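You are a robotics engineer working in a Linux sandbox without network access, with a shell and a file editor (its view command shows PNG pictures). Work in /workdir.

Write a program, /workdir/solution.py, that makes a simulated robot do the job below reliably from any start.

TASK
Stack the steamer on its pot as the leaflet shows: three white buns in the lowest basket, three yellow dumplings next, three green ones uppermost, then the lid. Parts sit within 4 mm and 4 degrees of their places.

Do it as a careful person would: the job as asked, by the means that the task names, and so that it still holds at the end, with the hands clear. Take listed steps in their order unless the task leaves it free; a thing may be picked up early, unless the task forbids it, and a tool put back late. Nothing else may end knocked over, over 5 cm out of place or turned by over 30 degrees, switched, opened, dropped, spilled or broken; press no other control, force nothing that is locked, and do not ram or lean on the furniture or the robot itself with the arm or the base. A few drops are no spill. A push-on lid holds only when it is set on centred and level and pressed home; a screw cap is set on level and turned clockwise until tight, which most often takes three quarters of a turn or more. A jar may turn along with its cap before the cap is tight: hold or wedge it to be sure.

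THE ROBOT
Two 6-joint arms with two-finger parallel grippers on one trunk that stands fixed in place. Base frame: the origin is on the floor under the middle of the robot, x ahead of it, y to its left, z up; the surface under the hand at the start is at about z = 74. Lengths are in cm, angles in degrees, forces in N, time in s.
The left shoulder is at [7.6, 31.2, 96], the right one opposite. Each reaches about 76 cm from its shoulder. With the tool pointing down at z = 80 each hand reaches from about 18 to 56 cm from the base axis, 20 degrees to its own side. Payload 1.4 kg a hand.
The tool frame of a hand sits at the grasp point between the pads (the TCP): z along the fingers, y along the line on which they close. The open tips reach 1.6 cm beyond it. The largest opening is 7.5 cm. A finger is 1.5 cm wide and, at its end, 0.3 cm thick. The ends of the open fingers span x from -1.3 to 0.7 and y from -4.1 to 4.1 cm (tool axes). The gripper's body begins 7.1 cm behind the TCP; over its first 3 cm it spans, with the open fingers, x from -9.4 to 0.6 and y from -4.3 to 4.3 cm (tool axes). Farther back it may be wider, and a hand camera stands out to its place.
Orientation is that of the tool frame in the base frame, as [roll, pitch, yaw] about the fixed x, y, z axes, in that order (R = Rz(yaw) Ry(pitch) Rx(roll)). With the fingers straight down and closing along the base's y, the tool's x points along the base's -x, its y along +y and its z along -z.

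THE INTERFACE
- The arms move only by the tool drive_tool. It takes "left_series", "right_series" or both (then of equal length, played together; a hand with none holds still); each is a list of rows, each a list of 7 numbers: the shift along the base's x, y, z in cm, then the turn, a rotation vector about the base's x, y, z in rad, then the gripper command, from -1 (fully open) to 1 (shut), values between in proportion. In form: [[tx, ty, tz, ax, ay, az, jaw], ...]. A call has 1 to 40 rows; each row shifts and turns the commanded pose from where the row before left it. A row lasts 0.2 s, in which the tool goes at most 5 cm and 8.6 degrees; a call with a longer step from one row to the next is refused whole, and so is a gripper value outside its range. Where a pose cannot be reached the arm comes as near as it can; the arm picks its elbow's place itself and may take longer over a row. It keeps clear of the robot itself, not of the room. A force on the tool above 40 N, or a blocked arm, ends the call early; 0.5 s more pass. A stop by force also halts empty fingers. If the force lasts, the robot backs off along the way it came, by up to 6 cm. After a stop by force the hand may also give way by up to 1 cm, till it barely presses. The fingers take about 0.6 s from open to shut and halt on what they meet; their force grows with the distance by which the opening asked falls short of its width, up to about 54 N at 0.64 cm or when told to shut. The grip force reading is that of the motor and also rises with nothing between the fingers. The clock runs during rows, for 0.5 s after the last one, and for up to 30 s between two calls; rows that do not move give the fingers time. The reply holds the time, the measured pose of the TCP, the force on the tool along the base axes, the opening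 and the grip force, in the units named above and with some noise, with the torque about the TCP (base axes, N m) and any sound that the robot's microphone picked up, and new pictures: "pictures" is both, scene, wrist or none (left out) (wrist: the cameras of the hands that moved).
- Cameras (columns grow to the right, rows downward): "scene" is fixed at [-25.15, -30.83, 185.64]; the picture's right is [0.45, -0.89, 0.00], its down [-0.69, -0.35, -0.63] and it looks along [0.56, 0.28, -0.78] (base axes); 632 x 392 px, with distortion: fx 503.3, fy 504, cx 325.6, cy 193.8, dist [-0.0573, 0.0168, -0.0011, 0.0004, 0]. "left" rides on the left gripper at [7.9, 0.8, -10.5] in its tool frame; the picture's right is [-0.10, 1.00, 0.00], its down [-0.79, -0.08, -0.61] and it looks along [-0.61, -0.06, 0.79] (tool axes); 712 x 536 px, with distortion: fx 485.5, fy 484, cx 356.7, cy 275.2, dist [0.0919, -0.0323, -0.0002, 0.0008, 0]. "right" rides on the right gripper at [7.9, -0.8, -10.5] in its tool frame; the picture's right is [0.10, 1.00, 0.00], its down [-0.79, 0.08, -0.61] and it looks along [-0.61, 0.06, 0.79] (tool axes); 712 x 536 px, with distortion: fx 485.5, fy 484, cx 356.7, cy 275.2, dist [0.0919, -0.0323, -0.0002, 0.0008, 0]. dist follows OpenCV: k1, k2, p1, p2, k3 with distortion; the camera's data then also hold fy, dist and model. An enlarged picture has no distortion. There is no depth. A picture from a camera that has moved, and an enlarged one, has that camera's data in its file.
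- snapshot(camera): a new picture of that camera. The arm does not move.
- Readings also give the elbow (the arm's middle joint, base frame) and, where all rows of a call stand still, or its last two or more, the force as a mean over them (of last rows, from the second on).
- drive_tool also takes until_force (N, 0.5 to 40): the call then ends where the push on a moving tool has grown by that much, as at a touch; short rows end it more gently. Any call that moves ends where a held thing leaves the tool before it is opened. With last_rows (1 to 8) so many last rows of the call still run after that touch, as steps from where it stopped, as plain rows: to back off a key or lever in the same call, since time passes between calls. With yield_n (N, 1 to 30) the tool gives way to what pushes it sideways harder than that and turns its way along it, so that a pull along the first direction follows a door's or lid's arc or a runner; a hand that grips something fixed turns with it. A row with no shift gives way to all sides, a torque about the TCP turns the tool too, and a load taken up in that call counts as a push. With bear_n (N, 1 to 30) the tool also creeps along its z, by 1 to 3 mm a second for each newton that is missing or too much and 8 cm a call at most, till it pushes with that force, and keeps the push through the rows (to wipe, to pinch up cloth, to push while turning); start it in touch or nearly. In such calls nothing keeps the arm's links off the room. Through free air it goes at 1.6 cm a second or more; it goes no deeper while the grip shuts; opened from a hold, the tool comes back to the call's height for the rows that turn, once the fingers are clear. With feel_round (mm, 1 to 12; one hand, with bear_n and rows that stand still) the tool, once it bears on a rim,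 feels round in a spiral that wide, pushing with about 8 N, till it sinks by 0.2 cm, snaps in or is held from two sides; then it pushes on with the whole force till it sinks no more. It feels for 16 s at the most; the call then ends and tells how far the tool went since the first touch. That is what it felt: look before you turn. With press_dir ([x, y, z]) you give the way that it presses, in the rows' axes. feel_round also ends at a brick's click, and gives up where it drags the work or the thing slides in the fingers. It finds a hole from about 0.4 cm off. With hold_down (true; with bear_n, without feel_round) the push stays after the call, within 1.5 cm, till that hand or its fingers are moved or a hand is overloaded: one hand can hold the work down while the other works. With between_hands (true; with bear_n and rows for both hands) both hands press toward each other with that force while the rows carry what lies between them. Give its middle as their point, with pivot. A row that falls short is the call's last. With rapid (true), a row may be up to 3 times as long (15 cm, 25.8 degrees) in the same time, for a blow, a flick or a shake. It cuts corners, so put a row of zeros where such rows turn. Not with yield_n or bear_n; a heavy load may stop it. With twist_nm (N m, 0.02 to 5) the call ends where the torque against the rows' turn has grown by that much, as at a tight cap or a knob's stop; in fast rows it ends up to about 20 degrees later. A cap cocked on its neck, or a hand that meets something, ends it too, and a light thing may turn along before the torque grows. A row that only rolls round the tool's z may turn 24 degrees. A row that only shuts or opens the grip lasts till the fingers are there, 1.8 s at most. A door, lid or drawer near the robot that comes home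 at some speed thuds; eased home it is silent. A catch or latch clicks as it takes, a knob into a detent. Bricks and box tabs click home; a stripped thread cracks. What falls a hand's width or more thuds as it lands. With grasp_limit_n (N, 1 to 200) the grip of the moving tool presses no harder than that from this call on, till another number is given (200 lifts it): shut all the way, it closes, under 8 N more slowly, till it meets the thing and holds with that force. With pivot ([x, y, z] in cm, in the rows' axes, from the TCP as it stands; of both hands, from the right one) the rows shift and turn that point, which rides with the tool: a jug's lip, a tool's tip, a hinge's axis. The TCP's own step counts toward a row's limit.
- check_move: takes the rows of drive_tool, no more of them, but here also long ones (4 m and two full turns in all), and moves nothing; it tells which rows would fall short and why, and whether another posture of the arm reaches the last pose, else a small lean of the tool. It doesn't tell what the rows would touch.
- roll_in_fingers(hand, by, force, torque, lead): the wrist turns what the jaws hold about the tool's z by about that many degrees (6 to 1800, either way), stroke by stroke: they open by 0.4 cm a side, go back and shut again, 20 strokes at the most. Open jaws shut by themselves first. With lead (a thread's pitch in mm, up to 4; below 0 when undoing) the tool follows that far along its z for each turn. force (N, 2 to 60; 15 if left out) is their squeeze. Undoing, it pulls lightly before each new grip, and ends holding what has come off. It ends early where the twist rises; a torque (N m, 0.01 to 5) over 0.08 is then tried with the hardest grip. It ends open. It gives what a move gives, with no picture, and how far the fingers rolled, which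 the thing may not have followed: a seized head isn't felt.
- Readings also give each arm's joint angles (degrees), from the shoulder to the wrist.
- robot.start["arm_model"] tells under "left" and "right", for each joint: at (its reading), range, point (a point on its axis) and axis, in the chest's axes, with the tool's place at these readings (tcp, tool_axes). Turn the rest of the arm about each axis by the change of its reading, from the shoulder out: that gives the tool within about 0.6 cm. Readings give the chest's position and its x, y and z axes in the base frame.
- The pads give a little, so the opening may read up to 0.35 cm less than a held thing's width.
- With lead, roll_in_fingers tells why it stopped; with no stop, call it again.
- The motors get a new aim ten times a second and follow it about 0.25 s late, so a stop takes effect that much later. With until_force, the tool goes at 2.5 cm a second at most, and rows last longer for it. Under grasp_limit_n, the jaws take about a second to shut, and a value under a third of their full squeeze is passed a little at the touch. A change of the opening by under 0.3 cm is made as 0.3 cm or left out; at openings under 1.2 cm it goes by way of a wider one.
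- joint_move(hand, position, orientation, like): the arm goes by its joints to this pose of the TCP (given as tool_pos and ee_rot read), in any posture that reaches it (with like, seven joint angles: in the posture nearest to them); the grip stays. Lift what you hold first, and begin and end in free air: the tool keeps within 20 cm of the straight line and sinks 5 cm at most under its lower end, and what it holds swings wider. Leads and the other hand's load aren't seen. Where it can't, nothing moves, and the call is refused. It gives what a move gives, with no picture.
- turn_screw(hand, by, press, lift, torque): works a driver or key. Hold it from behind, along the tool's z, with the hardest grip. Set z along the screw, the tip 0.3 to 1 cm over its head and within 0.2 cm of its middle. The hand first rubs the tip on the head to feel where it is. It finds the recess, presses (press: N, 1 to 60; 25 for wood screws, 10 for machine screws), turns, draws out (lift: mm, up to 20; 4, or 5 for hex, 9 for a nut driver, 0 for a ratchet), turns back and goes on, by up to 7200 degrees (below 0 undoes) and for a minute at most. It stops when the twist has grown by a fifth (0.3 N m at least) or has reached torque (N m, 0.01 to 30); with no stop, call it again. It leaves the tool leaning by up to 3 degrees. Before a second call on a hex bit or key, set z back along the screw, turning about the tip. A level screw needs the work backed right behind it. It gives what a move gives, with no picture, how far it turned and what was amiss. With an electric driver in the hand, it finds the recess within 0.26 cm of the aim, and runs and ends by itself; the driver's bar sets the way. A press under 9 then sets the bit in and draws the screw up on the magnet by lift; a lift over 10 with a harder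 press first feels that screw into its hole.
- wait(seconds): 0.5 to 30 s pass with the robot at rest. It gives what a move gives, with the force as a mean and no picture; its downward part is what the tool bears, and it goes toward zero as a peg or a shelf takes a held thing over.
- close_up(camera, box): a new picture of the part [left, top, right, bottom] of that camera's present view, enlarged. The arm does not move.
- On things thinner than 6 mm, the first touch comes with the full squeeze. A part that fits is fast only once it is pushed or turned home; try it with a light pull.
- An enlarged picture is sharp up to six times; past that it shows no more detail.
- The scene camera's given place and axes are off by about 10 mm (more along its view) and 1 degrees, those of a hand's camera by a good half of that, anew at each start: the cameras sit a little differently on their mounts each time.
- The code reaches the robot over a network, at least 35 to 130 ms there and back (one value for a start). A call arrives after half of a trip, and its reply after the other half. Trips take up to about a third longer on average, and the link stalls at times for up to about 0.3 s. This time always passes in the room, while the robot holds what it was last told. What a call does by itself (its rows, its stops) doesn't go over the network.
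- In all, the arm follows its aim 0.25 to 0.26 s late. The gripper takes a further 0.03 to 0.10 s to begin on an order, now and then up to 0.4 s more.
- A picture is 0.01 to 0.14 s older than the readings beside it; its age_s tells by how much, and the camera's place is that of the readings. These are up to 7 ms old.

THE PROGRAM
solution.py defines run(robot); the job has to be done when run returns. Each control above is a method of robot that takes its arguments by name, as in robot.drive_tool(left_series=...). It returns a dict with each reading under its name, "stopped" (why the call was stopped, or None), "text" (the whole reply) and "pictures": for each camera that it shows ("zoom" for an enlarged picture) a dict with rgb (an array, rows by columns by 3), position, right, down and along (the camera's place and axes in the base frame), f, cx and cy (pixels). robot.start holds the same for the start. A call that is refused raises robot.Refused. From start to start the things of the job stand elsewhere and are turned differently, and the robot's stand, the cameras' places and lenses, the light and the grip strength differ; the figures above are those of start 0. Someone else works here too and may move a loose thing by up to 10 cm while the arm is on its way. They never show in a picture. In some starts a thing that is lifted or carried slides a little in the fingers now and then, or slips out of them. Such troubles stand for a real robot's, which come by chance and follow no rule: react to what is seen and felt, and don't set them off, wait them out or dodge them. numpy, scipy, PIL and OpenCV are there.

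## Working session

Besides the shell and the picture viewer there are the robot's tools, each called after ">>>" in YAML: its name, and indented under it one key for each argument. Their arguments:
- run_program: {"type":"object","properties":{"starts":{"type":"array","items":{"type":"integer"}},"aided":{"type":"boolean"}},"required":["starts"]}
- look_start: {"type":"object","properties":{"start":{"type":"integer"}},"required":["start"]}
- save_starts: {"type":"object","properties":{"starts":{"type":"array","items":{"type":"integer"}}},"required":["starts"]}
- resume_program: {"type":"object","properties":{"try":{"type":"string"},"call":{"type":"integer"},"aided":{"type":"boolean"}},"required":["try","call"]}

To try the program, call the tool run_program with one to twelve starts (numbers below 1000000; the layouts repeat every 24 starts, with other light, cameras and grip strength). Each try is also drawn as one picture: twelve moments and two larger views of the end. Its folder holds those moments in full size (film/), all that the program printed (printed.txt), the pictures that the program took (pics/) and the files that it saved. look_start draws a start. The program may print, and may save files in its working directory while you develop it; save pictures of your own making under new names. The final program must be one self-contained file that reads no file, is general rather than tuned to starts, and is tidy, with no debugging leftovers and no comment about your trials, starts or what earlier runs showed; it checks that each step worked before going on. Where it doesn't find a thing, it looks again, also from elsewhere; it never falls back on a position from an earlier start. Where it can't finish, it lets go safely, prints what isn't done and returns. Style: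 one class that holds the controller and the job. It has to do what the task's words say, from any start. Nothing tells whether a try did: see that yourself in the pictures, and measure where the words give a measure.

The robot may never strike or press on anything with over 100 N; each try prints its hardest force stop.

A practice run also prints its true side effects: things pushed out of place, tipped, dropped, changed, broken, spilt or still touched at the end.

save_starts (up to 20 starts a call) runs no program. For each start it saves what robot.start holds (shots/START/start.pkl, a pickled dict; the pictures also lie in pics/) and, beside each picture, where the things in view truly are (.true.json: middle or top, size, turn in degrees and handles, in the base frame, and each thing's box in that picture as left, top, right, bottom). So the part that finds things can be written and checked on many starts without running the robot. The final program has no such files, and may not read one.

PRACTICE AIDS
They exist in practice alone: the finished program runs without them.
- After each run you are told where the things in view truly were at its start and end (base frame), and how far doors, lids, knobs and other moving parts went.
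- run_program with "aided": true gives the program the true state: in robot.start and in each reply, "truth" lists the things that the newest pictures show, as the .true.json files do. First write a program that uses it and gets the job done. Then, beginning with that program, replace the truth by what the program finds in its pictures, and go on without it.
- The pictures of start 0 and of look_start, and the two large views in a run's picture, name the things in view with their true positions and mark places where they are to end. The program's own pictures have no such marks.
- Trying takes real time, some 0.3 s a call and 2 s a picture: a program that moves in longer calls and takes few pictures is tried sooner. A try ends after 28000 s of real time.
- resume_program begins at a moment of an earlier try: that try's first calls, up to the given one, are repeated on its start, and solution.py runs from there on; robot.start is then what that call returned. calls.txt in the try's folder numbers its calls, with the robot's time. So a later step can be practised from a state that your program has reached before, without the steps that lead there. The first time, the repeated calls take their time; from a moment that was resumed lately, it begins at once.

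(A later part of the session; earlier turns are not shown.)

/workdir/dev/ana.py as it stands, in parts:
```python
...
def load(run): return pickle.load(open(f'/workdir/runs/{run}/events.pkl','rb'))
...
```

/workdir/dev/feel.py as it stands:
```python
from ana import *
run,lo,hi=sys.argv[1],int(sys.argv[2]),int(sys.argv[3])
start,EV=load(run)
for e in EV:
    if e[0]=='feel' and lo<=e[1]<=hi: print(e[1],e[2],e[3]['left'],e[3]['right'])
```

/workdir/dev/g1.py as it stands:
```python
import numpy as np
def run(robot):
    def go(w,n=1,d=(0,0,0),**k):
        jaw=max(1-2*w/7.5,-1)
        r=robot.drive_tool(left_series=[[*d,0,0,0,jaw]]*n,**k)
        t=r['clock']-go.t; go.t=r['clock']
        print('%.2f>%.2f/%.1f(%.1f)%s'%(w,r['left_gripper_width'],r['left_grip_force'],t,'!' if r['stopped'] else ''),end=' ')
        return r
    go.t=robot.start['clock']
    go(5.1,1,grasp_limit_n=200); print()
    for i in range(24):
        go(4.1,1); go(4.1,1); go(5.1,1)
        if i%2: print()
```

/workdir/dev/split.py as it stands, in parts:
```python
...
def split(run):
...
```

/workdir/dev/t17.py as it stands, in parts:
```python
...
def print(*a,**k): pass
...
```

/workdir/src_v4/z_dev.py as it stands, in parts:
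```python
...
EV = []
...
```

```bash
cd /workdir/dev; python feel.py 031_start34 315 338 | cut -c1-60; echo; python feel.py 031_start32 318 344 | cut -c1-60;  echo; python feel.py 031_start32 368 389 | cut -c1-60; cat ana.py
```

```text
315 611.6 (5.99, 0.1, 0.8, 1.2, -0.5) (7.47, 0.1, -5.1, 0.7,
316 613.2 (5.99, 0.0, -5.3, 3.1, 1.6) (7.47, 0.0, -4.6, 0.0,
317 619.0 (3.15, 2.7, -0.6, 2.1, 3.3) (7.47, 0.1, -5.7, 0.8,
318 620.1 (3.15, 2.7, -2.5, 1.2, 3.2) (7.47, 0.0, -3.9, 0.1,
320 623.3 (2.66, 10.6, 7.6, -4.0, -2.8) (7.47, 0.1, -4.1, 0.
321 624.4 (2.63, 7.1, 8.1, -3.5, -2.9) (7.47, 0.1, -3.7, 0.3
324 633.7 (2.63, 6.9, -10.3, 6.4, -3.6) (7.47, 0.1, -3.3, -0
325 638.3 (2.59, 6.8, -14.0, 7.1, -5.5) (7.47, 0.0, -2.3, -0
326 639.4 (2.59, 6.6, -14.0, 6.9, -3.9) (7.47, 0.0, -2.8, 0.
328 640.9 (2.59, 6.9, -12.8, 6.4, -4.2) (7.47, 0.1, -3.8, 0.
330 643.2 (2.59, 6.6, -0.6, 0.9, -1.1) (7.47, 0.0, -3.4, -0.
331 646.5 (2.63, 6.8, -4.6, 3.3, 1.4) (7.47, 0.1, -3.2, 1.1,
332 647.7 (2.63, 7.0, 1.6, 0.1, -1.5) (7.47, 0.0, -2.9, 0.3,
333 650.3 (2.63, 7.4, -11.0, 5.3, -0.9) (7.47, 0.0, -2.2, 0.
334 651.5 (2.59, 6.8, -1.4, -0.1, -0.3) (7.47, 0.0, -2.1, 0.
335 652.9 (2.59, 6.4, 0.2, -0.6, 2.7) (7.47, 0.1, -2.5, 0.2,
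336 654.1 (2.59, 7.1, -5.4, 3.1, 0.4) (7.47, 0.0, -2.2, 0.4,
337 656.0 (4.51, 0.0, 5.1, -3.0, 1.2) (7.47, 0.0, -3.1, -0.2
338 660.4 (4.51, 0.1, 6.8, -3.3, -1.0) (7.47, 0.1, -2.6, -0.

318 614.1 (5.91, 0.0, -1.9, -0.9, -0.4) (7.5, 0.0, 1.2, 0.6,
319 615.7 (5.91, 0.1, -2.4, 0.1, 1.8) (7.5, 0.0, 0.7, 1.1, -
320 621.3 (3.22, 4.0, -2.8, 1.1, 3.0) (7.5, 0.0, 1.7, 0.6, -
321 622.4 (3.22, 3.4, -3.4, 0.7, 3.2) (7.5, 0.1, 1.9, 0.3, -
323 625.1 (3.22, 3.9, 6.6, -4.3, -2.4) (7.5, 0.0, 4.4, 0.5, 
325 634.7 (2.66, 5.7, 0.7, 1.4, -4.8) (7.5, 0.1, 3.8, 0.8, 1
326 640.7 (2.66, 6.2, -15.9, 6.6, -4.1) (7.5, 0.1, 3.2, 1.6,
327 641.9 (2.66, 5.1, -15.8, 7.4, -5.0) (7.5, 0.1, 3.1, 0.8,
329 643.3 (2.66, 6.1, -15.5, 7.4, -4.3) (7.5, 0.1, 3.2, 0.6,
331 645.3 (2.66, 5.9, -4.9, 1.3, -1.9) (7.5, 0.0, 2.4, 0.7, 
332 648.3 (2.66, 5.7, -6.8, 2.7, 1.5) (7.5, 0.1, 3.2, 2.2, 0
333 649.7 (2.66, 5.6, -6.4, 4.4, -2.4) (7.5, 0.0, 3.5, 0.5, 
334 651.0 (2.66, 5.9, 5.2, -2.4, 0.6) (7.5, 0.2, 2.5, 1.6, 0
335 652.4 (2.66, 6.4, -1.7, 2.4, -2.9) (7.5, 0.2, 2.0, 1.7, 
336 653.6 (2.66, 6.2, -6.4, 3.9, -2.4) (7.5, 0.1, 3.8, 0.4, 
337 655.8 (2.66, 5.9, -2.0, 1.1, 2.7) (7.5, 0.0, 2.6, 1.0, 0
338 657.4 (2.66, 5.7, -9.3, 4.6, 2.4) (7.5, 0.1, 2.2, 0.7, 0
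339 659.0 (2.66, 5.6, -14.3, 6.4, 2.1) (7.5, 0.0, 2.5, 0.5, 
340 660.6 (2.66, 5.6, -13.0, 6.4, 2.5) (7.5, 0.1, 3.4, 0.8, 
341 662.0 (2.66, 5.4, -9.4, 5.6, 2.8) (7.5, 0.0, 1.8, 0.6, -
342 663.5 (2.66, 5.5, 15.3, -6.3, 3.4) (7.5, 0.0, 2.1, 0.7, 
343 664.9 (4.96, 0.0, 7.7, -2.8, 1.4) (7.5, 0.0, 2.7, 0.9, 0
344 669.1 (4.96, 0.1, 12.9, -6.8, 1.8) (7.5, 0.0, 1.7, 0.0, 

368 720.7 (5.07, 0.0, -4.4, -0.1, -1.4) (7.5, 0.1, 3.5, 1.5,
369 722.1 (5.07, 0.1, 2.1, -0.8, -0.5) (7.5, 0.0, 2.0, 0.9, 
370 727.5 (2.91, 4.4, -0.7, 0.0, 0.3) (7.5, 0.1, 2.6, 0.2, -
371 728.6 (2.91, 4.3, -0.1, 1.2, -0.5) (7.5, 0.0, 2.2, 0.7, 
373 732.4 (2.91, 4.3, 8.8, -4.0, -1.0) (7.5, 0.1, 2.4, 0.5, 
375 735.5 (2.91, 4.7, 14.1, -7.7, 2.1) (7.5, 0.0, 1.7, 1.5, 
376 736.6 (2.91, 4.3, 11.8, -6.1, 1.2) (7.5, 0.1, 2.6, 1.0, 
378 738.1 (2.91, 4.2, 12.6, -5.8, 1.2) (7.5, 0.0, 1.4, 1.1, 
380 741.0 (2.91, 4.6, -10.0, 5.9, -2.0) (7.5, 0.0, 1.6, 1.1,
381 743.8 (2.91, 4.8, -13.4, 7.2, -1.4) (7.5, 0.1, 1.3, 0.8,
382 745.1 (2.91, 4.3, -8.6, 5.6, -2.9) (7.5, 0.0, 2.2, 1.1, 
383 746.3 (2.91, 4.4, 5.2, -1.6, 0.0) (7.5, 0.1, 2.2, -0.2, 
384 747.6 (2.91, 4.1, -3.0, 1.4, -1.4) (7.5, 0.2, 1.7, 0.8, 
385 749.8 (2.91, 4.6, 0.1, -0.1, 3.1) (7.5, 0.0, 1.2, 0.6, 0
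386 751.4 (2.91, 4.5, -3.4, 2.4, 1.3) (7.5, 0.0, 1.9, -0.1, 
387 752.9 (2.91, 4.5, 3.9, -1.7, -0.8) (7.5, 0.1, 1.4, 1.1, 
388 754.8 (4.93, 0.0, -2.1, 1.2, -0.4) (7.5, 0.1, 1.2, 0.1, 
389 759.0 (4.93, 0.1, 9.2, -5.2, 0.2) (7.5, 0.0, 1.8, 0.8, 0
import sys,pickle,glob,numpy as np
from numpy.linalg import norm
np.set_printoptions(precision=2,suppress=True,linewidth=200)
IDEAL=np.array([(63.3,3.9)])+3.65*np.array([(np.cos(a),np.sin(a)) for a in np.radians([-45,75,195])])
def load(run): return pickle.load(open(f'/workdir/runs/{run}/events.pkl','rb'))
def final(run):
    start,EV=load(run); out=[]
    last={}
    for e in EV:
        if e[0]=='truth':
            for k in ('bun','shumai','green','basket','lid'):
                ts=[t for t in e[3] if t[0]==k and norm(np.array(t[1:3])-(63.3,3.9))<7]
                for t in ts:
                    if k in('basket','lid'): last[k,round((t[3]-82.1)/5)]=t
                    elif abs(t[3]-{'bun':82.1,'shumai':87,'green':92}[k])<.6: last[k,norm(IDEAL-t[1:3],axis=1).argmin()]=t
    s=''
    for L,k in enumerate(('bun','shumai','green')):
        b=last.get(('basket',L))
        if not b: continue
        o=np.array(b[1:3])-(63.3,3.9); s+=' B%.2f'%norm(o)
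        for i in range(3):
            t=last.get((k,i))
            if t:
                d=np.array(t[1:3])-IDEAL[i]; s+=' %s(%+.2f,%+.2f)%s%s'%(k[0],*d,'!' if max(norm(d),norm(d-o))>.35 else ' ','T%d'%t[5] if t[5]>3 else '')
            else: s+=' -'
    print(run[9:].ljust(3),s)
if __name__=='__main__':
    for d in sorted(glob.glob(f'/workdir/runs/{sys.argv[1]}_*')): final(d.split('/')[-1])
```

```bash
cd /workdir/dev; ls -t | head -70 | tr '\n' ' '; for f in g1.py g2.py g3.py; do echo "=== $f"; sed -n '/def go/,$p' $f | head -50; done; ls ../runs/*/grips.pkl
```

```text
feel.py t17.py q2.py q1.py pin.py gr7.py gr6.py gr5.py g4.py t16.py t8.py ed.py bask.py r9.py r8.py st.py rel.py r7.py r6.py r5.py r2.py rep.py r4.py r3.py r1.py split.py gr4.py g3.py t.png slips.py gr3.py g2.py gr2.py gr.py g1.py grip.py ana.py replay.py t15.py q.py g0.py brief.py t14.py t13.py t12.py t11.py t10.py t9.py x2.py x1.py t2.png t7.py t6.py t5.py t4.py t3.py t2.py t1.py off.py e7.py e6.py e5.py cal5.py cal4.py cal3.py cal2.py cal.py e4.py e3.py base.py === g1.py
    def go(w,n=1,d=(0,0,0),**k):
        jaw=max(1-2*w/7.5,-1)
        r=robot.drive_tool(left_series=[[*d,0,0,0,jaw]]*n,**k)
        t=r['clock']-go.t; go.t=r['clock']
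        print('%.2f>%.2f/%.1f(%.1f)%s'%(w,r['left_gripper_width'],r['left_grip_force'],t,'!' if r['stopped'] else ''),end=' ')
        return r
    go.t=robot.start['clock']
    go(5.1,1,grasp_limit_n=200); print()
    for i in range(24):
        go(4.1,1); go(4.1,1); go(5.1,1)
        if i%2: print()
=== g2.py
        def go(w, rows=((0, 0, 0),), **k):
            r = R.drive_tool(**{hand + '_series': [[*d, 0, 0, 0, max(1 - 2 * w / 7.5, -1)] for d in rows]}, **k)
            go.r = r
            return (r[hand + '_gripper_width'], r[hand + '_grip_force'], bool(r['stopped']), r['clock'])
        up, down = [(0, 0, 0.02)], [(0, 0, -0.02)]
        for i in range(36):
            c = [go(4.15, grasp_limit_n=200)]
            if strategy == 'D': c += [go(3.4, up), go(3.4, down)]
            if strategy == 'E': c += [go(0, grasp_limit_n=1), go(0, up + down)]
            if strategy == 'F': c += [go(3.75), go(0, grasp_limit_n=1), go(0, up + down)]
            if strategy == 'G': c += [go(3.7, up), go(3.35, down), go(3.35, up + down)]
            if strategy == 'H': c += [go(3.4, grasp_limit_n=1), go(3.4, up + down)]
            if strategy == 'I': c += [go(0, up + down, grasp_limit_n=1), go(0, up + down)]
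            out.append((strategy, c))
            if min(x[0] for x in c) < 2.7: break
        go(5.5, grasp_limit_n=200); S.take_in(go.r); S.realign(hand, go.r)
        S.arms[hand].retreat = LIFT; S.withdraw(hand)
        pickle.dump(out, open('grips.pkl', 'wb'))
=== g3.py
../runs/024_start0/grips.pkl
../runs/024_start11/grips.pkl
../runs/024_start17/grips.pkl
../runs/024_start8/grips.pkl
../runs/025_start0/grips.pkl
../runs/025_start1/grips.pkl
../runs/025_start10/grips.pkl
../runs/025_start12/grips.pkl
../runs/025_start2/grips.pkl
../runs/025_start3/grips.pkl
../runs/025_start4/grips.pkl
../runs/025_start5/grips.pkl
../runs/025_start6/grips.pkl
../runs/025_start7/grips.pkl
../runs/025_start8/grips.pkl
../runs/025_start9/grips.pkl
../runs/028_start0/grips.pkl
../runs/028_start1/grips.pkl
../runs/028_start10/grips.pkl
../runs/028_start15/grips.pkl
../runs/028_start16/grips.pkl
../runs/028_start19/grips.pkl
../runs/028_start2/grips.pkl
../runs/028_start3/grips.pkl
../runs/028_start5/grips.pkl
../runs/028_start6/grips.pkl
../runs/028_start7/grips.pkl
../runs/028_start8/grips.pkl
../runs/030_start0/grips.pkl
../runs/030_start14/grips.pkl
../runs/030_start2/grips.pkl
../runs/030_start22/grips.pkl
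```

```bash
cd /workdir/dev; cat > wid.py <<'E'
from ana import *
import re
# width/force history of every dumpling hold
for d in sorted(sum((glob.glob(f'/workdir/runs/{b}_*') for b in sys.argv[1].split(',')),[])):
    run=d.split('/')[-1]
    try: start,EV=load(run)
    except Exception: continue
    F={e[1]:e for e in EV if e[0]=='feel'}
    ups=[e for e in EV if e[0]=='op' and e[2]=='take_up']; ends=[e[1] for e in EV if e[0]=='op' and e[2] in('hand_over','lose')]
    for e in ups:
        tid=e[3][0][1]; kind,_,hand=e[4][tid]
        if kind not in sys.argv[2].split(','): continue
        end=min([n for n in ends if n>e[1]],default=max(F))
        w=np.array([F[n][3][hand][:2] for n in range(e[1],end+1) if n in F])
        jumps=[(i+1,w[i,0],w[i,1],w[i+1,0],w[i+1,1]) for i in range(len(w)-1) if abs(w[i+1,0]-w[i,0])>0.12]
        print(run[:3],run[9:],kind,e[1],'w%.2f f%.1f min%.1f mean%.1f'%(w[0,0],w[0,1],w[:,1].min(),w[:,1].mean()),*['| %d: %.2f/%.1f>%.2f/%.1f'%j for j in jumps])
E
python wid.py 029,031 shumai | sort -k6.2n | awk '{print}' | head -90
```

```text
029 1 shumai 318 w2.97 f6.0 min5.1 mean5.4
029 1 shumai 348 w2.93 f5.8 min5.5 mean5.7
029 1 shumai 380 w3.32 f3.2 min0.1 mean12.1 | 2: 3.32/2.8>0.97/0.1 | 3: 0.97/0.1>0.00/42.2
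029 1 shumai 407 w3.21 f4.2 min3.0 mean3.7
029 14 shumai 313 w2.95 f5.3 min5.0 mean5.4
029 14 shumai 346 w2.95 f5.4 min4.8 mean5.3
029 14 shumai 384 w3.08 f4.1 min3.4 mean4.0
029 2 shumai 260 w3.00 f4.4 min3.9 mean4.3
029 2 shumai 292 w3.04 f4.5 min3.6 mean4.2
029 2 shumai 324 w3.02 f3.8 min3.5 mean4.1
029 20 shumai 261 w2.94 f5.5 min4.4 mean4.9
029 20 shumai 290 w2.97 f4.5 min4.3 mean4.5
029 20 shumai 327 w3.08 f4.6 min3.8 mean4.3
029 21 shumai 262 w3.09 f4.0 min3.1 mean3.7
029 21 shumai 295 w2.96 f5.7 min5.4 mean5.8
029 21 shumai 336 w3.16 f3.4 min2.8 mean3.5
029 22 shumai 256 w3.11 f3.0 min2.9 mean4.2 | 3: 3.11/3.0>2.97/4.7
029 22 shumai 287 w2.94 f6.2 min5.4 mean5.8
029 22 shumai 323 w3.33 f2.8 min2.5 mean5.2 | 2: 3.33/2.5>2.91/5.1
029 22 shumai 354 w3.14 f3.7 min3.6 mean3.9
029 23 shumai 280 w3.09 f3.8 min3.2 mean3.7
029 23 shumai 315 w2.99 f4.1 min3.6 mean4.3
029 23 shumai 351 w3.35 f3.0 min2.6 mean2.8
029 3 shumai 264 w2.98 f5.3 min4.7 mean5.5
029 3 shumai 298 w2.94 f5.2 min4.6 mean5.2
029 3 shumai 331 w3.01 f5.1 min3.8 mean4.7
029 4 shumai 272 w3.09 f3.5 min2.9 mean3.4
029 4 shumai 304 w3.02 f4.5 min4.4 mean4.6
029 4 shumai 333 w3.12 f3.6 min3.1 mean3.7
029 5 shumai 332 w2.94 f5.7 min5.1 mean5.6
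029 5 shumai 364 w2.94 f5.8 min4.7 mean5.7
029 5 shumai 403 w3.17 f4.8 min3.7 mean4.3
029 7 shumai 323 w2.97 f5.1 min5.0 mean5.2
029 7 shumai 353 w2.94 f5.4 min5.2 mean5.4
029 7 shumai 383 w3.14 f2.8 min2.6 mean3.1
029 9 shumai 387 w3.07 f3.3 min2.9 mean3.3
029 9 shumai 417 w2.94 f4.9 min4.9 mean5.3
029 9 shumai 446 w3.21 f4.1 min2.3 mean2.9
031 26 shumai 257 w3.02 f4.4 min4.2 mean4.7
031 26 shumai 288 w3.11 f3.2 min3.2 mean3.4
031 26 shumai 314 w3.19 f3.5 min2.8 mean5.9 | 2: 3.19/2.8>2.88/6.3
031 26 shumai 355 w2.98 f5.5 min4.7 mean5.2
031 29 shumai 251 w3.09 f3.1 min2.8 mean3.2
031 29 shumai 283 w2.94 f4.9 min4.9 mean5.2
031 29 shumai 315 w3.21 f2.5 min2.3 mean2.8
031 30 shumai 244 w3.10 f3.2 min2.8 mean3.3
031 30 shumai 274 w3.19 f2.5 min2.0 mean2.7
031 30 shumai 323 w3.19 f3.4 min2.5 mean2.9
031 31 shumai 267 w3.00 f4.5 min3.8 mean4.3
031 31 shumai 295 w3.05 f3.9 min3.8 mean4.3
031 31 shumai 328 w3.02 f5.8 min4.7 mean5.1
031 32 shumai 257 w3.11 f3.3 min3.3 mean3.7
031 32 shumai 289 w3.08 f2.6 min2.6 mean3.0
031 32 shumai 320 w3.22 f4.0 min3.4 mean5.5 | 3: 3.22/3.9>2.66/5.7
031 32 shumai 370 w2.91 f4.4 min4.1 mean4.4
031 33 shumai 253 w2.92 f5.9 min5.6 mean5.9
031 33 shumai 280 w3.11 f4.0 min2.7 mean3.3
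031 33 shumai 307 w3.11 f4.7 min3.7 mean4.2
031 34 shumai 256 w3.11 f3.7 min3.0 mean3.4
031 34 shumai 287 w3.07 f4.1 min3.3 mean3.7
031 34 shumai 317 w3.15 f2.7 min2.7 mean6.6 | 2: 3.15/2.7>2.66/10.6
031 35 shumai 306 w3.12 f3.0 min2.7 mean3.0
031 35 shumai 334 w2.96 f5.1 min4.2 mean4.8
031 35 shumai 365 w3.20 f3.4 min2.8 mean3.3
031 35 shumai 403 w3.20 f3.1 min2.5 mean3.1
031 36 shumai 387 w3.17 f2.9 min2.1 mean2.7
031 36 shumai 422 w3.14 f3.3 min3.1 mean7.5 | 2: 3.14/3.1>2.75/10.4 | 3: 2.75/10.4>2.28/15.1 | 4: 2.28/15.1>2.15/7.4
031 36 shumai 452 w2.25 f5.2 min0.0 mean3.7 | 2: 2.25/4.2>0.00/0.0
031 37 shumai 255 w3.04 f4.5 min3.8 mean4.2
031 37 shumai 283 w3.12 f3.2 min2.7 mean3.0
031 37 shumai 313 w3.12 f3.9 min3.6 mean3.8
031 38 shumai 255 w3.13 f3.0 min2.5 mean3.0
031 38 shumai 288 w3.06 f3.7 min3.3 mean3.8
031 38 shumai 319 w3.29 f3.6 min2.9 mean3.5
031 46 shumai 244 w3.10 f3.1 min3.0 mean3.4
031 46 shumai 279 w2.93 f6.1 min4.9 mean5.8
031 46 shumai 309 w3.25 f4.5 min3.8 mean4.1
```

```bash
cd /workdir/dev; python wid.py 021,022,023,029,031 bun,green > /tmp/w.txt; wc -l /tmp/w.txt; grep '|' /tmp/w.txt; echo; for b in 029 031; do for k in bun green; do grep "^$b.* $k " /tmp/w.txt | awk '{printf "%s/%s ", substr($5,2), substr($8,5)}'; echo; echo; done; done; python wid.py 018,019,020,021,022,023 shumai | grep '|'; cat g3.py | head -50
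```

```text
159 /tmp/w.txt
029 1 bun 176 w4.44 f1.8 min1.5 mean2.5 | 2: 4.44/1.5>4.07/2.8
029 5 green 603 w3.70 f1.3 min1.3 mean4.8 | 2: 3.70/2.3>3.23/6.2
029 7 green 621 w3.43 f1.6 min0.0 mean1.0 | 2: 3.43/2.3>2.15/0.0 | 3: 2.15/0.0>0.86/0.0
029 7 green 678 w3.56 f1.3 min1.2 mean4.1 | 4: 3.56/1.3>2.74/1.2
031 26 bun 168 w4.07 f2.1 min2.1 mean4.2 | 3: 4.07/3.0>3.80/5.4
031 31 bun 133 w3.82 f3.7 min3.0 mean4.2 | 2: 3.82/4.1>3.67/3.0
031 36 bun 103 w3.89 f3.3 min0.0 mean2.2 | 3: 3.89/4.0>1.04/0.1 | 4: 1.04/0.1>0.00/0.0
031 46 bun 162 w4.07 f3.0 min3.0 mean4.0 | 3: 4.07/3.0>3.88/4.4

3.92/3.2 4.05/1.8 4.44/2.5 3.94/3.6 3.85/3.9 3.88/2.9 4.10/2.5 4.10/1.9 4.03/1.8 3.93/3.2 3.67/5.5 4.09/1.8 3.92/3.9 4.26/2.0 4.05/2.0 4.05/2.2 3.88/4.3 4.06/2.1 4.06/2.0 4.12/2.4 4.06/2.0 4.03/2.1 4.16/2.5 4.06/2.0 4.06/2.2 4.19/1.9 3.65/5.0 4.05/2.1 4.10/2.3 3.70/4.8 4.12/1.7 4.03/2.4 4.03/2.3 3.99/2.3 3.86/3.6 4.01/2.3 4.05/2.0 3.86/4.0 4.03/2.8 

3.48/2.2 3.63/1.4 3.45/3.1 3.25/4.8 2.95/5.8 3.40/3.6 3.17/4.1 3.37/3.2 2.93/5.6 3.42/3.3 3.36/2.8 3.58/1.8 3.36/4.1 3.47/2.4 3.43/2.2 3.37/4.4 3.25/4.0 3.50/2.6 3.00/5.3 3.59/1.3 3.43/2.8 3.56/2.4 3.25/4.6 3.38/4.2 3.38/4.2 3.25/4.2 3.50/2.7 3.54/2.6 3.46/2.9 3.70/4.8 2.90/6.4 3.27/4.8 3.53/2.2 3.40/3.1 3.40/3.1 3.37/2.7 3.43/1.0 3.40/2.4 3.56/4.1 3.07/2.5 3.04/3.1 3.14/2.6 3.04/4.6 3.20/3.2 3.46/1.4 3.42/2.9 3.32/4.2 3.55/1.7 

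3.91/3.1 3.72/4.2 4.07/4.2 3.69/4.3 4.14/1.8 4.20/1.9 4.05/2.2 3.78/3.9 4.13/2.0 4.03/2.1 3.82/4.2 3.98/2.8 3.72/4.4 4.06/2.0 4.06/2.7 4.00/2.1 4.03/2.1 4.14/1.9 3.85/3.7 3.89/2.9 3.81/4.1 3.86/2.9 3.86/3.1 3.98/2.9 4.13/2.2 3.89/2.2 3.69/4.7 3.89/3.2 3.67/4.1 3.95/2.4 4.00/2.1 4.08/2.0 3.96/3.9 4.12/1.8 4.05/2.1 3.98/3.0 4.12/1.9 4.05/2.1 4.07/4.0 

3.36/3.3 3.63/1.5 3.55/2.1 3.45/2.4 3.42/2.8 3.42/3.9 3.27/4.5 3.32/3.2 3.40/3.7 3.55/1.4 3.43/3.5 3.50/2.3 3.47/2.5 3.42/2.4 3.36/4.1 3.48/2.5 3.33/3.7 3.48/3.6 3.48/2.3 3.33/4.4 3.51/3.1 3.28/4.5 3.39/3.6 3.63/1.5 3.44/2.4 3.56/1.9 3.36/4.1 3.63/1.4 3.45/2.6 3.52/2.3 3.46/2.2 2.93/6.0 3.42/4.0 

020 0 shumai 263 w3.08 f3.5 min2.7 mean8.6 | 2: 3.08/3.1>2.60/2.7 | 3: 2.60/2.7>0.00/16.9
020 10 shumai 337 w3.44 f1.6 min1.3 mean3.6 | 2: 3.44/1.3>3.00/4.1
020 15 shumai 353 w3.25 f3.2 min2.7 mean5.6 | 2: 3.25/2.7>2.63/6.2
020 16 shumai 335 w3.33 f1.7 min0.1 mean8.1 | 2: 3.33/1.9>0.00/0.1
020 8 shumai 372 w3.33 f2.1 min0.0 mean8.1 | 2: 3.33/2.6>1.03/0.0 | 3: 1.03/0.0>0.00/27.6

def EXPERIMENT(S):
    R = S.robot; out = []
    group = int(R.start['left_tool_pos'][0] * 100 + R.start['right_tool_pos'][1] * 100) % 4
    S.lay_out(); S.survey()
    S.has_lost_load = lambda hand: False
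    for i, thing in enumerate(sorted(S.of_kind('shumai'), key=lambda t: -S.place(t)[1])):
        strategy = 'abcd'[(group + i) % 4]
        limit, opening = dict(a=(4, 6.0), b=(1, 4.15), c=(3, 6.0), d=(2, 4.15))[strategy]
        best = None
        for hand in HANDS:
            grips = body_grip('shumai', np.arange(0, 360, 6.0), 36, -10)
            m = S.rate(hand, S.pose(thing) @ grips, 6, LIFT, thing)
            if best is None or m.max() > best[0]: best = m.max(), hand, grips[m.argmax()]
        _, hand, grip = best
        def true():
            c = [t for t in R.last['truth'] if 'shumai' in t['name']]
            return min(c, key=lambda t: norm(np.array(t['centre'][:2]) - S.place(thing)[:2]))
        shift = np.zeros(3)
        goal = lambda h: S.over(hand, frame(shift) @ S.pose(thing) @ grip, h)
        def note(tag):
            t = true(); r = R.last
            c.append((tag, r[hand + '_gripper_width'], r[hand + '_grip_force'], S.tool(hand)[2, 3] - t['centre'][2], t['tilt'], r['clock'], R.n))
        S.open(hand, 6); S.travel(hand, S.reach(hand, goal(LIFT))); S.look(hand); S.settle(hand, goal(LIFT), ROUGH, tries=3)
        S.slide(hand, goal(0.9)); S.look(hand); first = np.array(true()['centre'])
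        for k in range(14):
            c = []; out.append((strategy, i, c))
            try:
                shift = (np.array(true()['centre']) - first) * (1, 1, 0)
                if norm(shift) > 1.5 or true()['tilt'] > 20: break
                S.settle(hand, goal(0), (0.25, 0.25, 0.25, 4, 4, 4), tries=3)
                if opening < 6: S.open(hand, opening)
                S.arms[hand].jaw = 1.0
                S.play(hand, np.zeros((1, 6)), grasp_limit_n=limit); note('close')
                S.play(hand, np.zeros((1, 6))); note('close')
                down = S.posture[hand].joints
                S.slide(hand, S.over(hand, S.tool(hand), LIFT)); note('up')
                S.drive(hand, [down], 0.8); note('down')
                S.open(hand, 6)
            except Setback as s:
                note('setback'); S.open(hand, 6)
            if min(x[1] for x in c if x[0] == 'close') < 2.75: break
        S.open(hand, 6); S.arms[hand].retreat = LIFT; S.withdraw(hand)
        pickle.dump(out, open('grips.pkl', 'wb'))
```

```bash
cd /workdir/dev; awk '/^plan shumai/{c++} c>=2' ../runs/031_start36/dev.log | sed -n 1,62p | cut -c1-250; python feel.py 031_start36 420 457 | cut -c1-50
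```

```text
plan shumai [48.1 12.5 75.2] left 1.69 6.0 tilt 51.0 incline 0.0 lean 0.0 heads -6.0 26.0
   viewpoint r merit -1.9 heading 43 slant 22.0 span 33 roll 60.0
   route r -9 0 0 ends [4.9 6.8] least 4.8
   route l 0 0 0 ends [4.7 2. ] least 2.0
   look 410 l t766 2 | ba 0.86/1 e[-0.03  0.   -0.02] tl0/0 | sh 0.97/1 e[ 0.08  0.17 -0.03] tl0/0
   settle 411 True 1 [-0.37 -0.11 -0.6   0.28  0.42  0.14] -> [-0.08  0.02 -0.42 -0.03 -0.3   0.5 ]
   look 414 l t771 3 | sh 0.95/0 e[ 0.08  0.17 -0.03] tl0/0 | gr 0.95/2 e[ 0.09  0.23 -0.04] tl0/0 | gr 0.88/1 e[ 0.01  0.18 -0.02] tl0/0
   settleH 417 True 3 [ 0.58 -0.18  0.   -0.27 -0.49  0.15] -> [-0.01  0.02  0.    0.61  1.06  0.18]
   settle 421 True 4 [-0.41  0.25 -1.17  1.32  2.43  0.2 ] -> [-0.   -0.13 -0.05  0.74  0.78  0.2 ]
closed shumai 3.14 [ 0.06 -0.21  0.01  0.62  0.54  0.14]
   look 424 l t788 2 | gr 0.82/1 e[ 0.09  0.23 -0.04] tl0/0 | sh* 0.96/8 e[-0.02  0.18  0.05] tl2/0
   look 427 l t792 1 | ba 0.79/3 e[-0.03  0.02 -0.02] tl0/0 | sh* 0.12/1 MISS e[0.05 0.18 1.34] tl5/5 | sh* 0.59/10 MISS e[0.05 0.18 1.34] tl5/5
the shumai is not seen in the left hand
   route l -9 0 0 ends [3.4 3.7] least 3.4
   settle 436 False 6 [-0.06 -0.11 -1.06  0.42  1.32 -0.07] -> [-0.72  0.31 -0.9   1.29  2.04  0.22]
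   release 437 [2.05 2.05 2.05] 4.94
plan shumai [49.  12.1 75.2] left 1.7 6.0 tilt 51.0 incline 0.0 lean 0.0 heads -12.0 26.0
   viewpoint r merit -1.6 heading 43 slant 22.0 span 33 roll 60.0
   route l -9 0 7 ends [2.6 2. ] least 2.0
   look 443 l t825 1 | sh 0.70/1 e[-0.07 -0.26 -0.04] tl0/0
   settle 444 True 1 [ 0.14 -0.29  0.46 -0.33 -1.48 -0.36] -> [ 0.23 -0.03  0.4  -0.53 -1.34 -0.29]
   look 447 l t830 2 | gr 0.81/2 e[ 0.01  0.18 -0.03] tl0/0 | sh 0.72/1 e[-0.   -0.3  -0.03] tl0/0
   settleH 450 True 3 [ 0.83 -0.13 -0.   -0.25 -1.12  0.29] -> [ 0.13 -0.07  0.    0.66  0.65 -0.04]
   settle 451 True 1 [ 0.38 -0.2   0.66  0.28 -0.13 -0.05] -> [ 0.04 -0.02  0.11  0.8   0.93 -0.03]
closed shumai 2.25 [-0.15  0.04 -0.12  1.03  1.51 -0.1 ]
   look 454 l t843 1 | sh* 0.63/17 e[-0.01  0.12  0.02] tl1/0
EVENT 455 stopped in row 9 (left hand): the held thing left the tool; the commanded pose is now the measured one []
SHORT 455 stopped in row 9 (left hand): the held thing left the tool; the commanded pose is now the measured one []
the shumai slipped out of the left hand
   viewpoint l merit -0.6 heading -23 slant 60.0 span 29 roll 0.0
   route l -9 0 0 ends [3.4 8.9] least 2.8
   look 460 l t852 4 | sl -0.3 sh0.92 n4271 est -0.3
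   viewpoint r merit -1.2 heading 44 slant 60.0 span 29 roll 120.0
   route r -9 0 0 ends [10.6  3.9] least 3.8
   look 464 r t858 4 | ba 0.90/12 e[-0.07  0.03 -0.02] tl0/0 | sh 0.94/1 e[-0.16  0.06 -0.03] tl0/0
   viewpoint l merit -0.8 heading -83 slant 60.0 span 29 roll 0.0
   route l -9 0 0 ends [3.7 4.1] least 3.1
   look 468 l t864 5 | sh 0.97/2 e[-0.1   0.07 -0.02] tl0/0
   viewpoint l merit -1.6 heading -42 slant 60.0 span 38 roll 0.0
   route l -9 0 0 ends [ 4.1 10.3] least 4.1
   look 472 l t869 6 | sl 0.0 sh0.88 n4045 est -0.3
   viewpoint r merit -0.7 heading 45 slant 60.0 span 29 roll 0.0
   route r -9 0 0 ends [4.2 5.3] least 4.2
   look 476 r t878 5 | sl -0.1 sh0.90 n2112 est -0.3
   viewpoint l merit -0.6 heading -36 slant 60.0 span 29 roll 30.0
   route l -9 0 0 ends [5.3 8.2] least 5.3
   look 480 l t882 2 | 
   viewpoint l merit -0.8 heading -9 slant 60.0 span 29 roll 90.0
   route l -9 0 0 ends [8.2 6. ] least 6.0
   look 484 l t888 0 | 
   viewpoint r merit -4.0 heading 57 slant 53.0 span 44 roll -90.0
   route r -9 0 7 ends [7.7 5.4] least 4.9
   look 488 r t896 4 | ba 0.96/1 e[-0.05  0.05 -0.02] tl0/0 | sh 0.79/11 e[-0.09 -0.   -0.03] tl0/0
   viewpoint l merit -3.1 heading -39 slant 60.0 span 38 roll -120.0
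   route l -9 0 0 ends [6.1 2.9] least 2.6
   look 493 l t908 3 | ba 0.94/2 e[-0.03  0.05 -0.01] tl0/0 | sh 0.80/1 e[-0.08 -0.   -0.03] tl0/0
   viewpoint r merit -0.7 heading 33 slant 60.0 span 29 roll 0.0
   route r -9 0 0 ends [3. 9.] least 2.5
   look 497 r t916 4 | sl -0.3 sh0.93 n10397 est -0.3
   viewpoint l merit -0.6 heading -37 slant 60.0 span 29 roll 0.0
   route l -9 0 7 ends [5.2 3.5] least 2.7
   look 501 l t925 2 | sl -0.9 sh0.90 n4006 est -0.3
420 779.9 (5.97, 0.1, -0.8, -1.5, 0.0) (7.5, 0.1, 
421 781.3 (5.97, 0.0, -1.0, -0.9, -2.6) (7.5, 0.0,
422 787.1 (3.14, 3.3, 0.6, 0.0, 0.3) (7.5, 0.1, -6
423 788.1 (3.14, 3.1, -0.2, -1.4, -0.8) (7.5, 0.1,
425 791.5 (2.75, 10.4, 5.9, -2.0, -4.5) (7.5, 0.1,
426 792.5 (2.28, 15.1, 6.1, -2.1, -5.1) (7.5, 0.1,
429 794.7 (2.15, 7.4, -1.5, 0.2, -3.2) (7.5, 0.0, 
430 796.7 (2.15, 7.7, -6.7, 1.9, 6.1) (7.5, 0.1, -
431 798.5 (2.15, 7.5, -3.1, 1.7, 6.4) (7.5, 0.0, -
432 800.2 (2.15, 7.2, -4.5, 3.7, 6.9) (7.5, 0.0, -
433 802.0 (2.15, 7.5, -3.1, 0.4, 0.5) (7.5, 0.1, -
434 804.0 (2.15, 6.9, -5.2, 4.3, 4.9) (7.5, 0.1, -
435 806.0 (2.15, 6.9, -2.9, -0.3, -0.7) (7.5, 0.0,
436 807.9 (2.15, 7.1, -4.1, 3.6, 5.1) (7.5, 0.1, -
437 809.3 (4.94, 0.0, -3.0, 2.6, 3.0) (7.5, 0.1, -
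438 812.5 (4.94, 0.1, 6.3, -2.7, -4.6) (7.5, 0.2, 
439 821.4 (5.94, 0.1, 5.7, -2.4, -4.3) (7.5, 0.1, 
441 823.6 (5.94, 0.1, -6.3, 1.9, 2.5) (7.5, 0.1, -
442 824.7 (5.94, 0.0, -6.7, 2.8, 3.1) (7.5, 0.1, -
444 826.4 (5.94, 0.1, -1.2, 1.3, -0.9) (7.5, 0.1, 
445 828.4 (5.94, 0.0, -6.0, 0.7, 4.3) (7.5, 0.1, -
446 829.5 (5.94, 0.1, -7.1, 1.9, 4.4) (7.5, 0.0, -
448 831.6 (5.94, 0.0, -3.6, 0.4, 3.0) (7.5, 0.0, -
449 832.9 (5.94, 0.1, -5.7, 0.1, 3.7) (7.5, 0.1, -
450 834.3 (5.94, 0.2, -2.7, 2.3, 4.7) (7.5, 0.0, -
451 835.9 (5.94, 0.0, 1.0, -0.6, -4.3) (7.5, 0.0, 
452 842.2 (2.25, 5.2, 3.3, -0.2, -0.1) (7.5, 0.1, 
453 843.3 (2.25, 4.2, 2.6, -0.8, -1.0) (7.5, 0.0, 
455 846.4 (0.0, 0.0, -0.2, -0.2, -0.3) (7.5, 0.0, 
456 847.2 (0.0, 5.4, 0.6, -0.6, -1.1) (7.5, 0.2, 0
```

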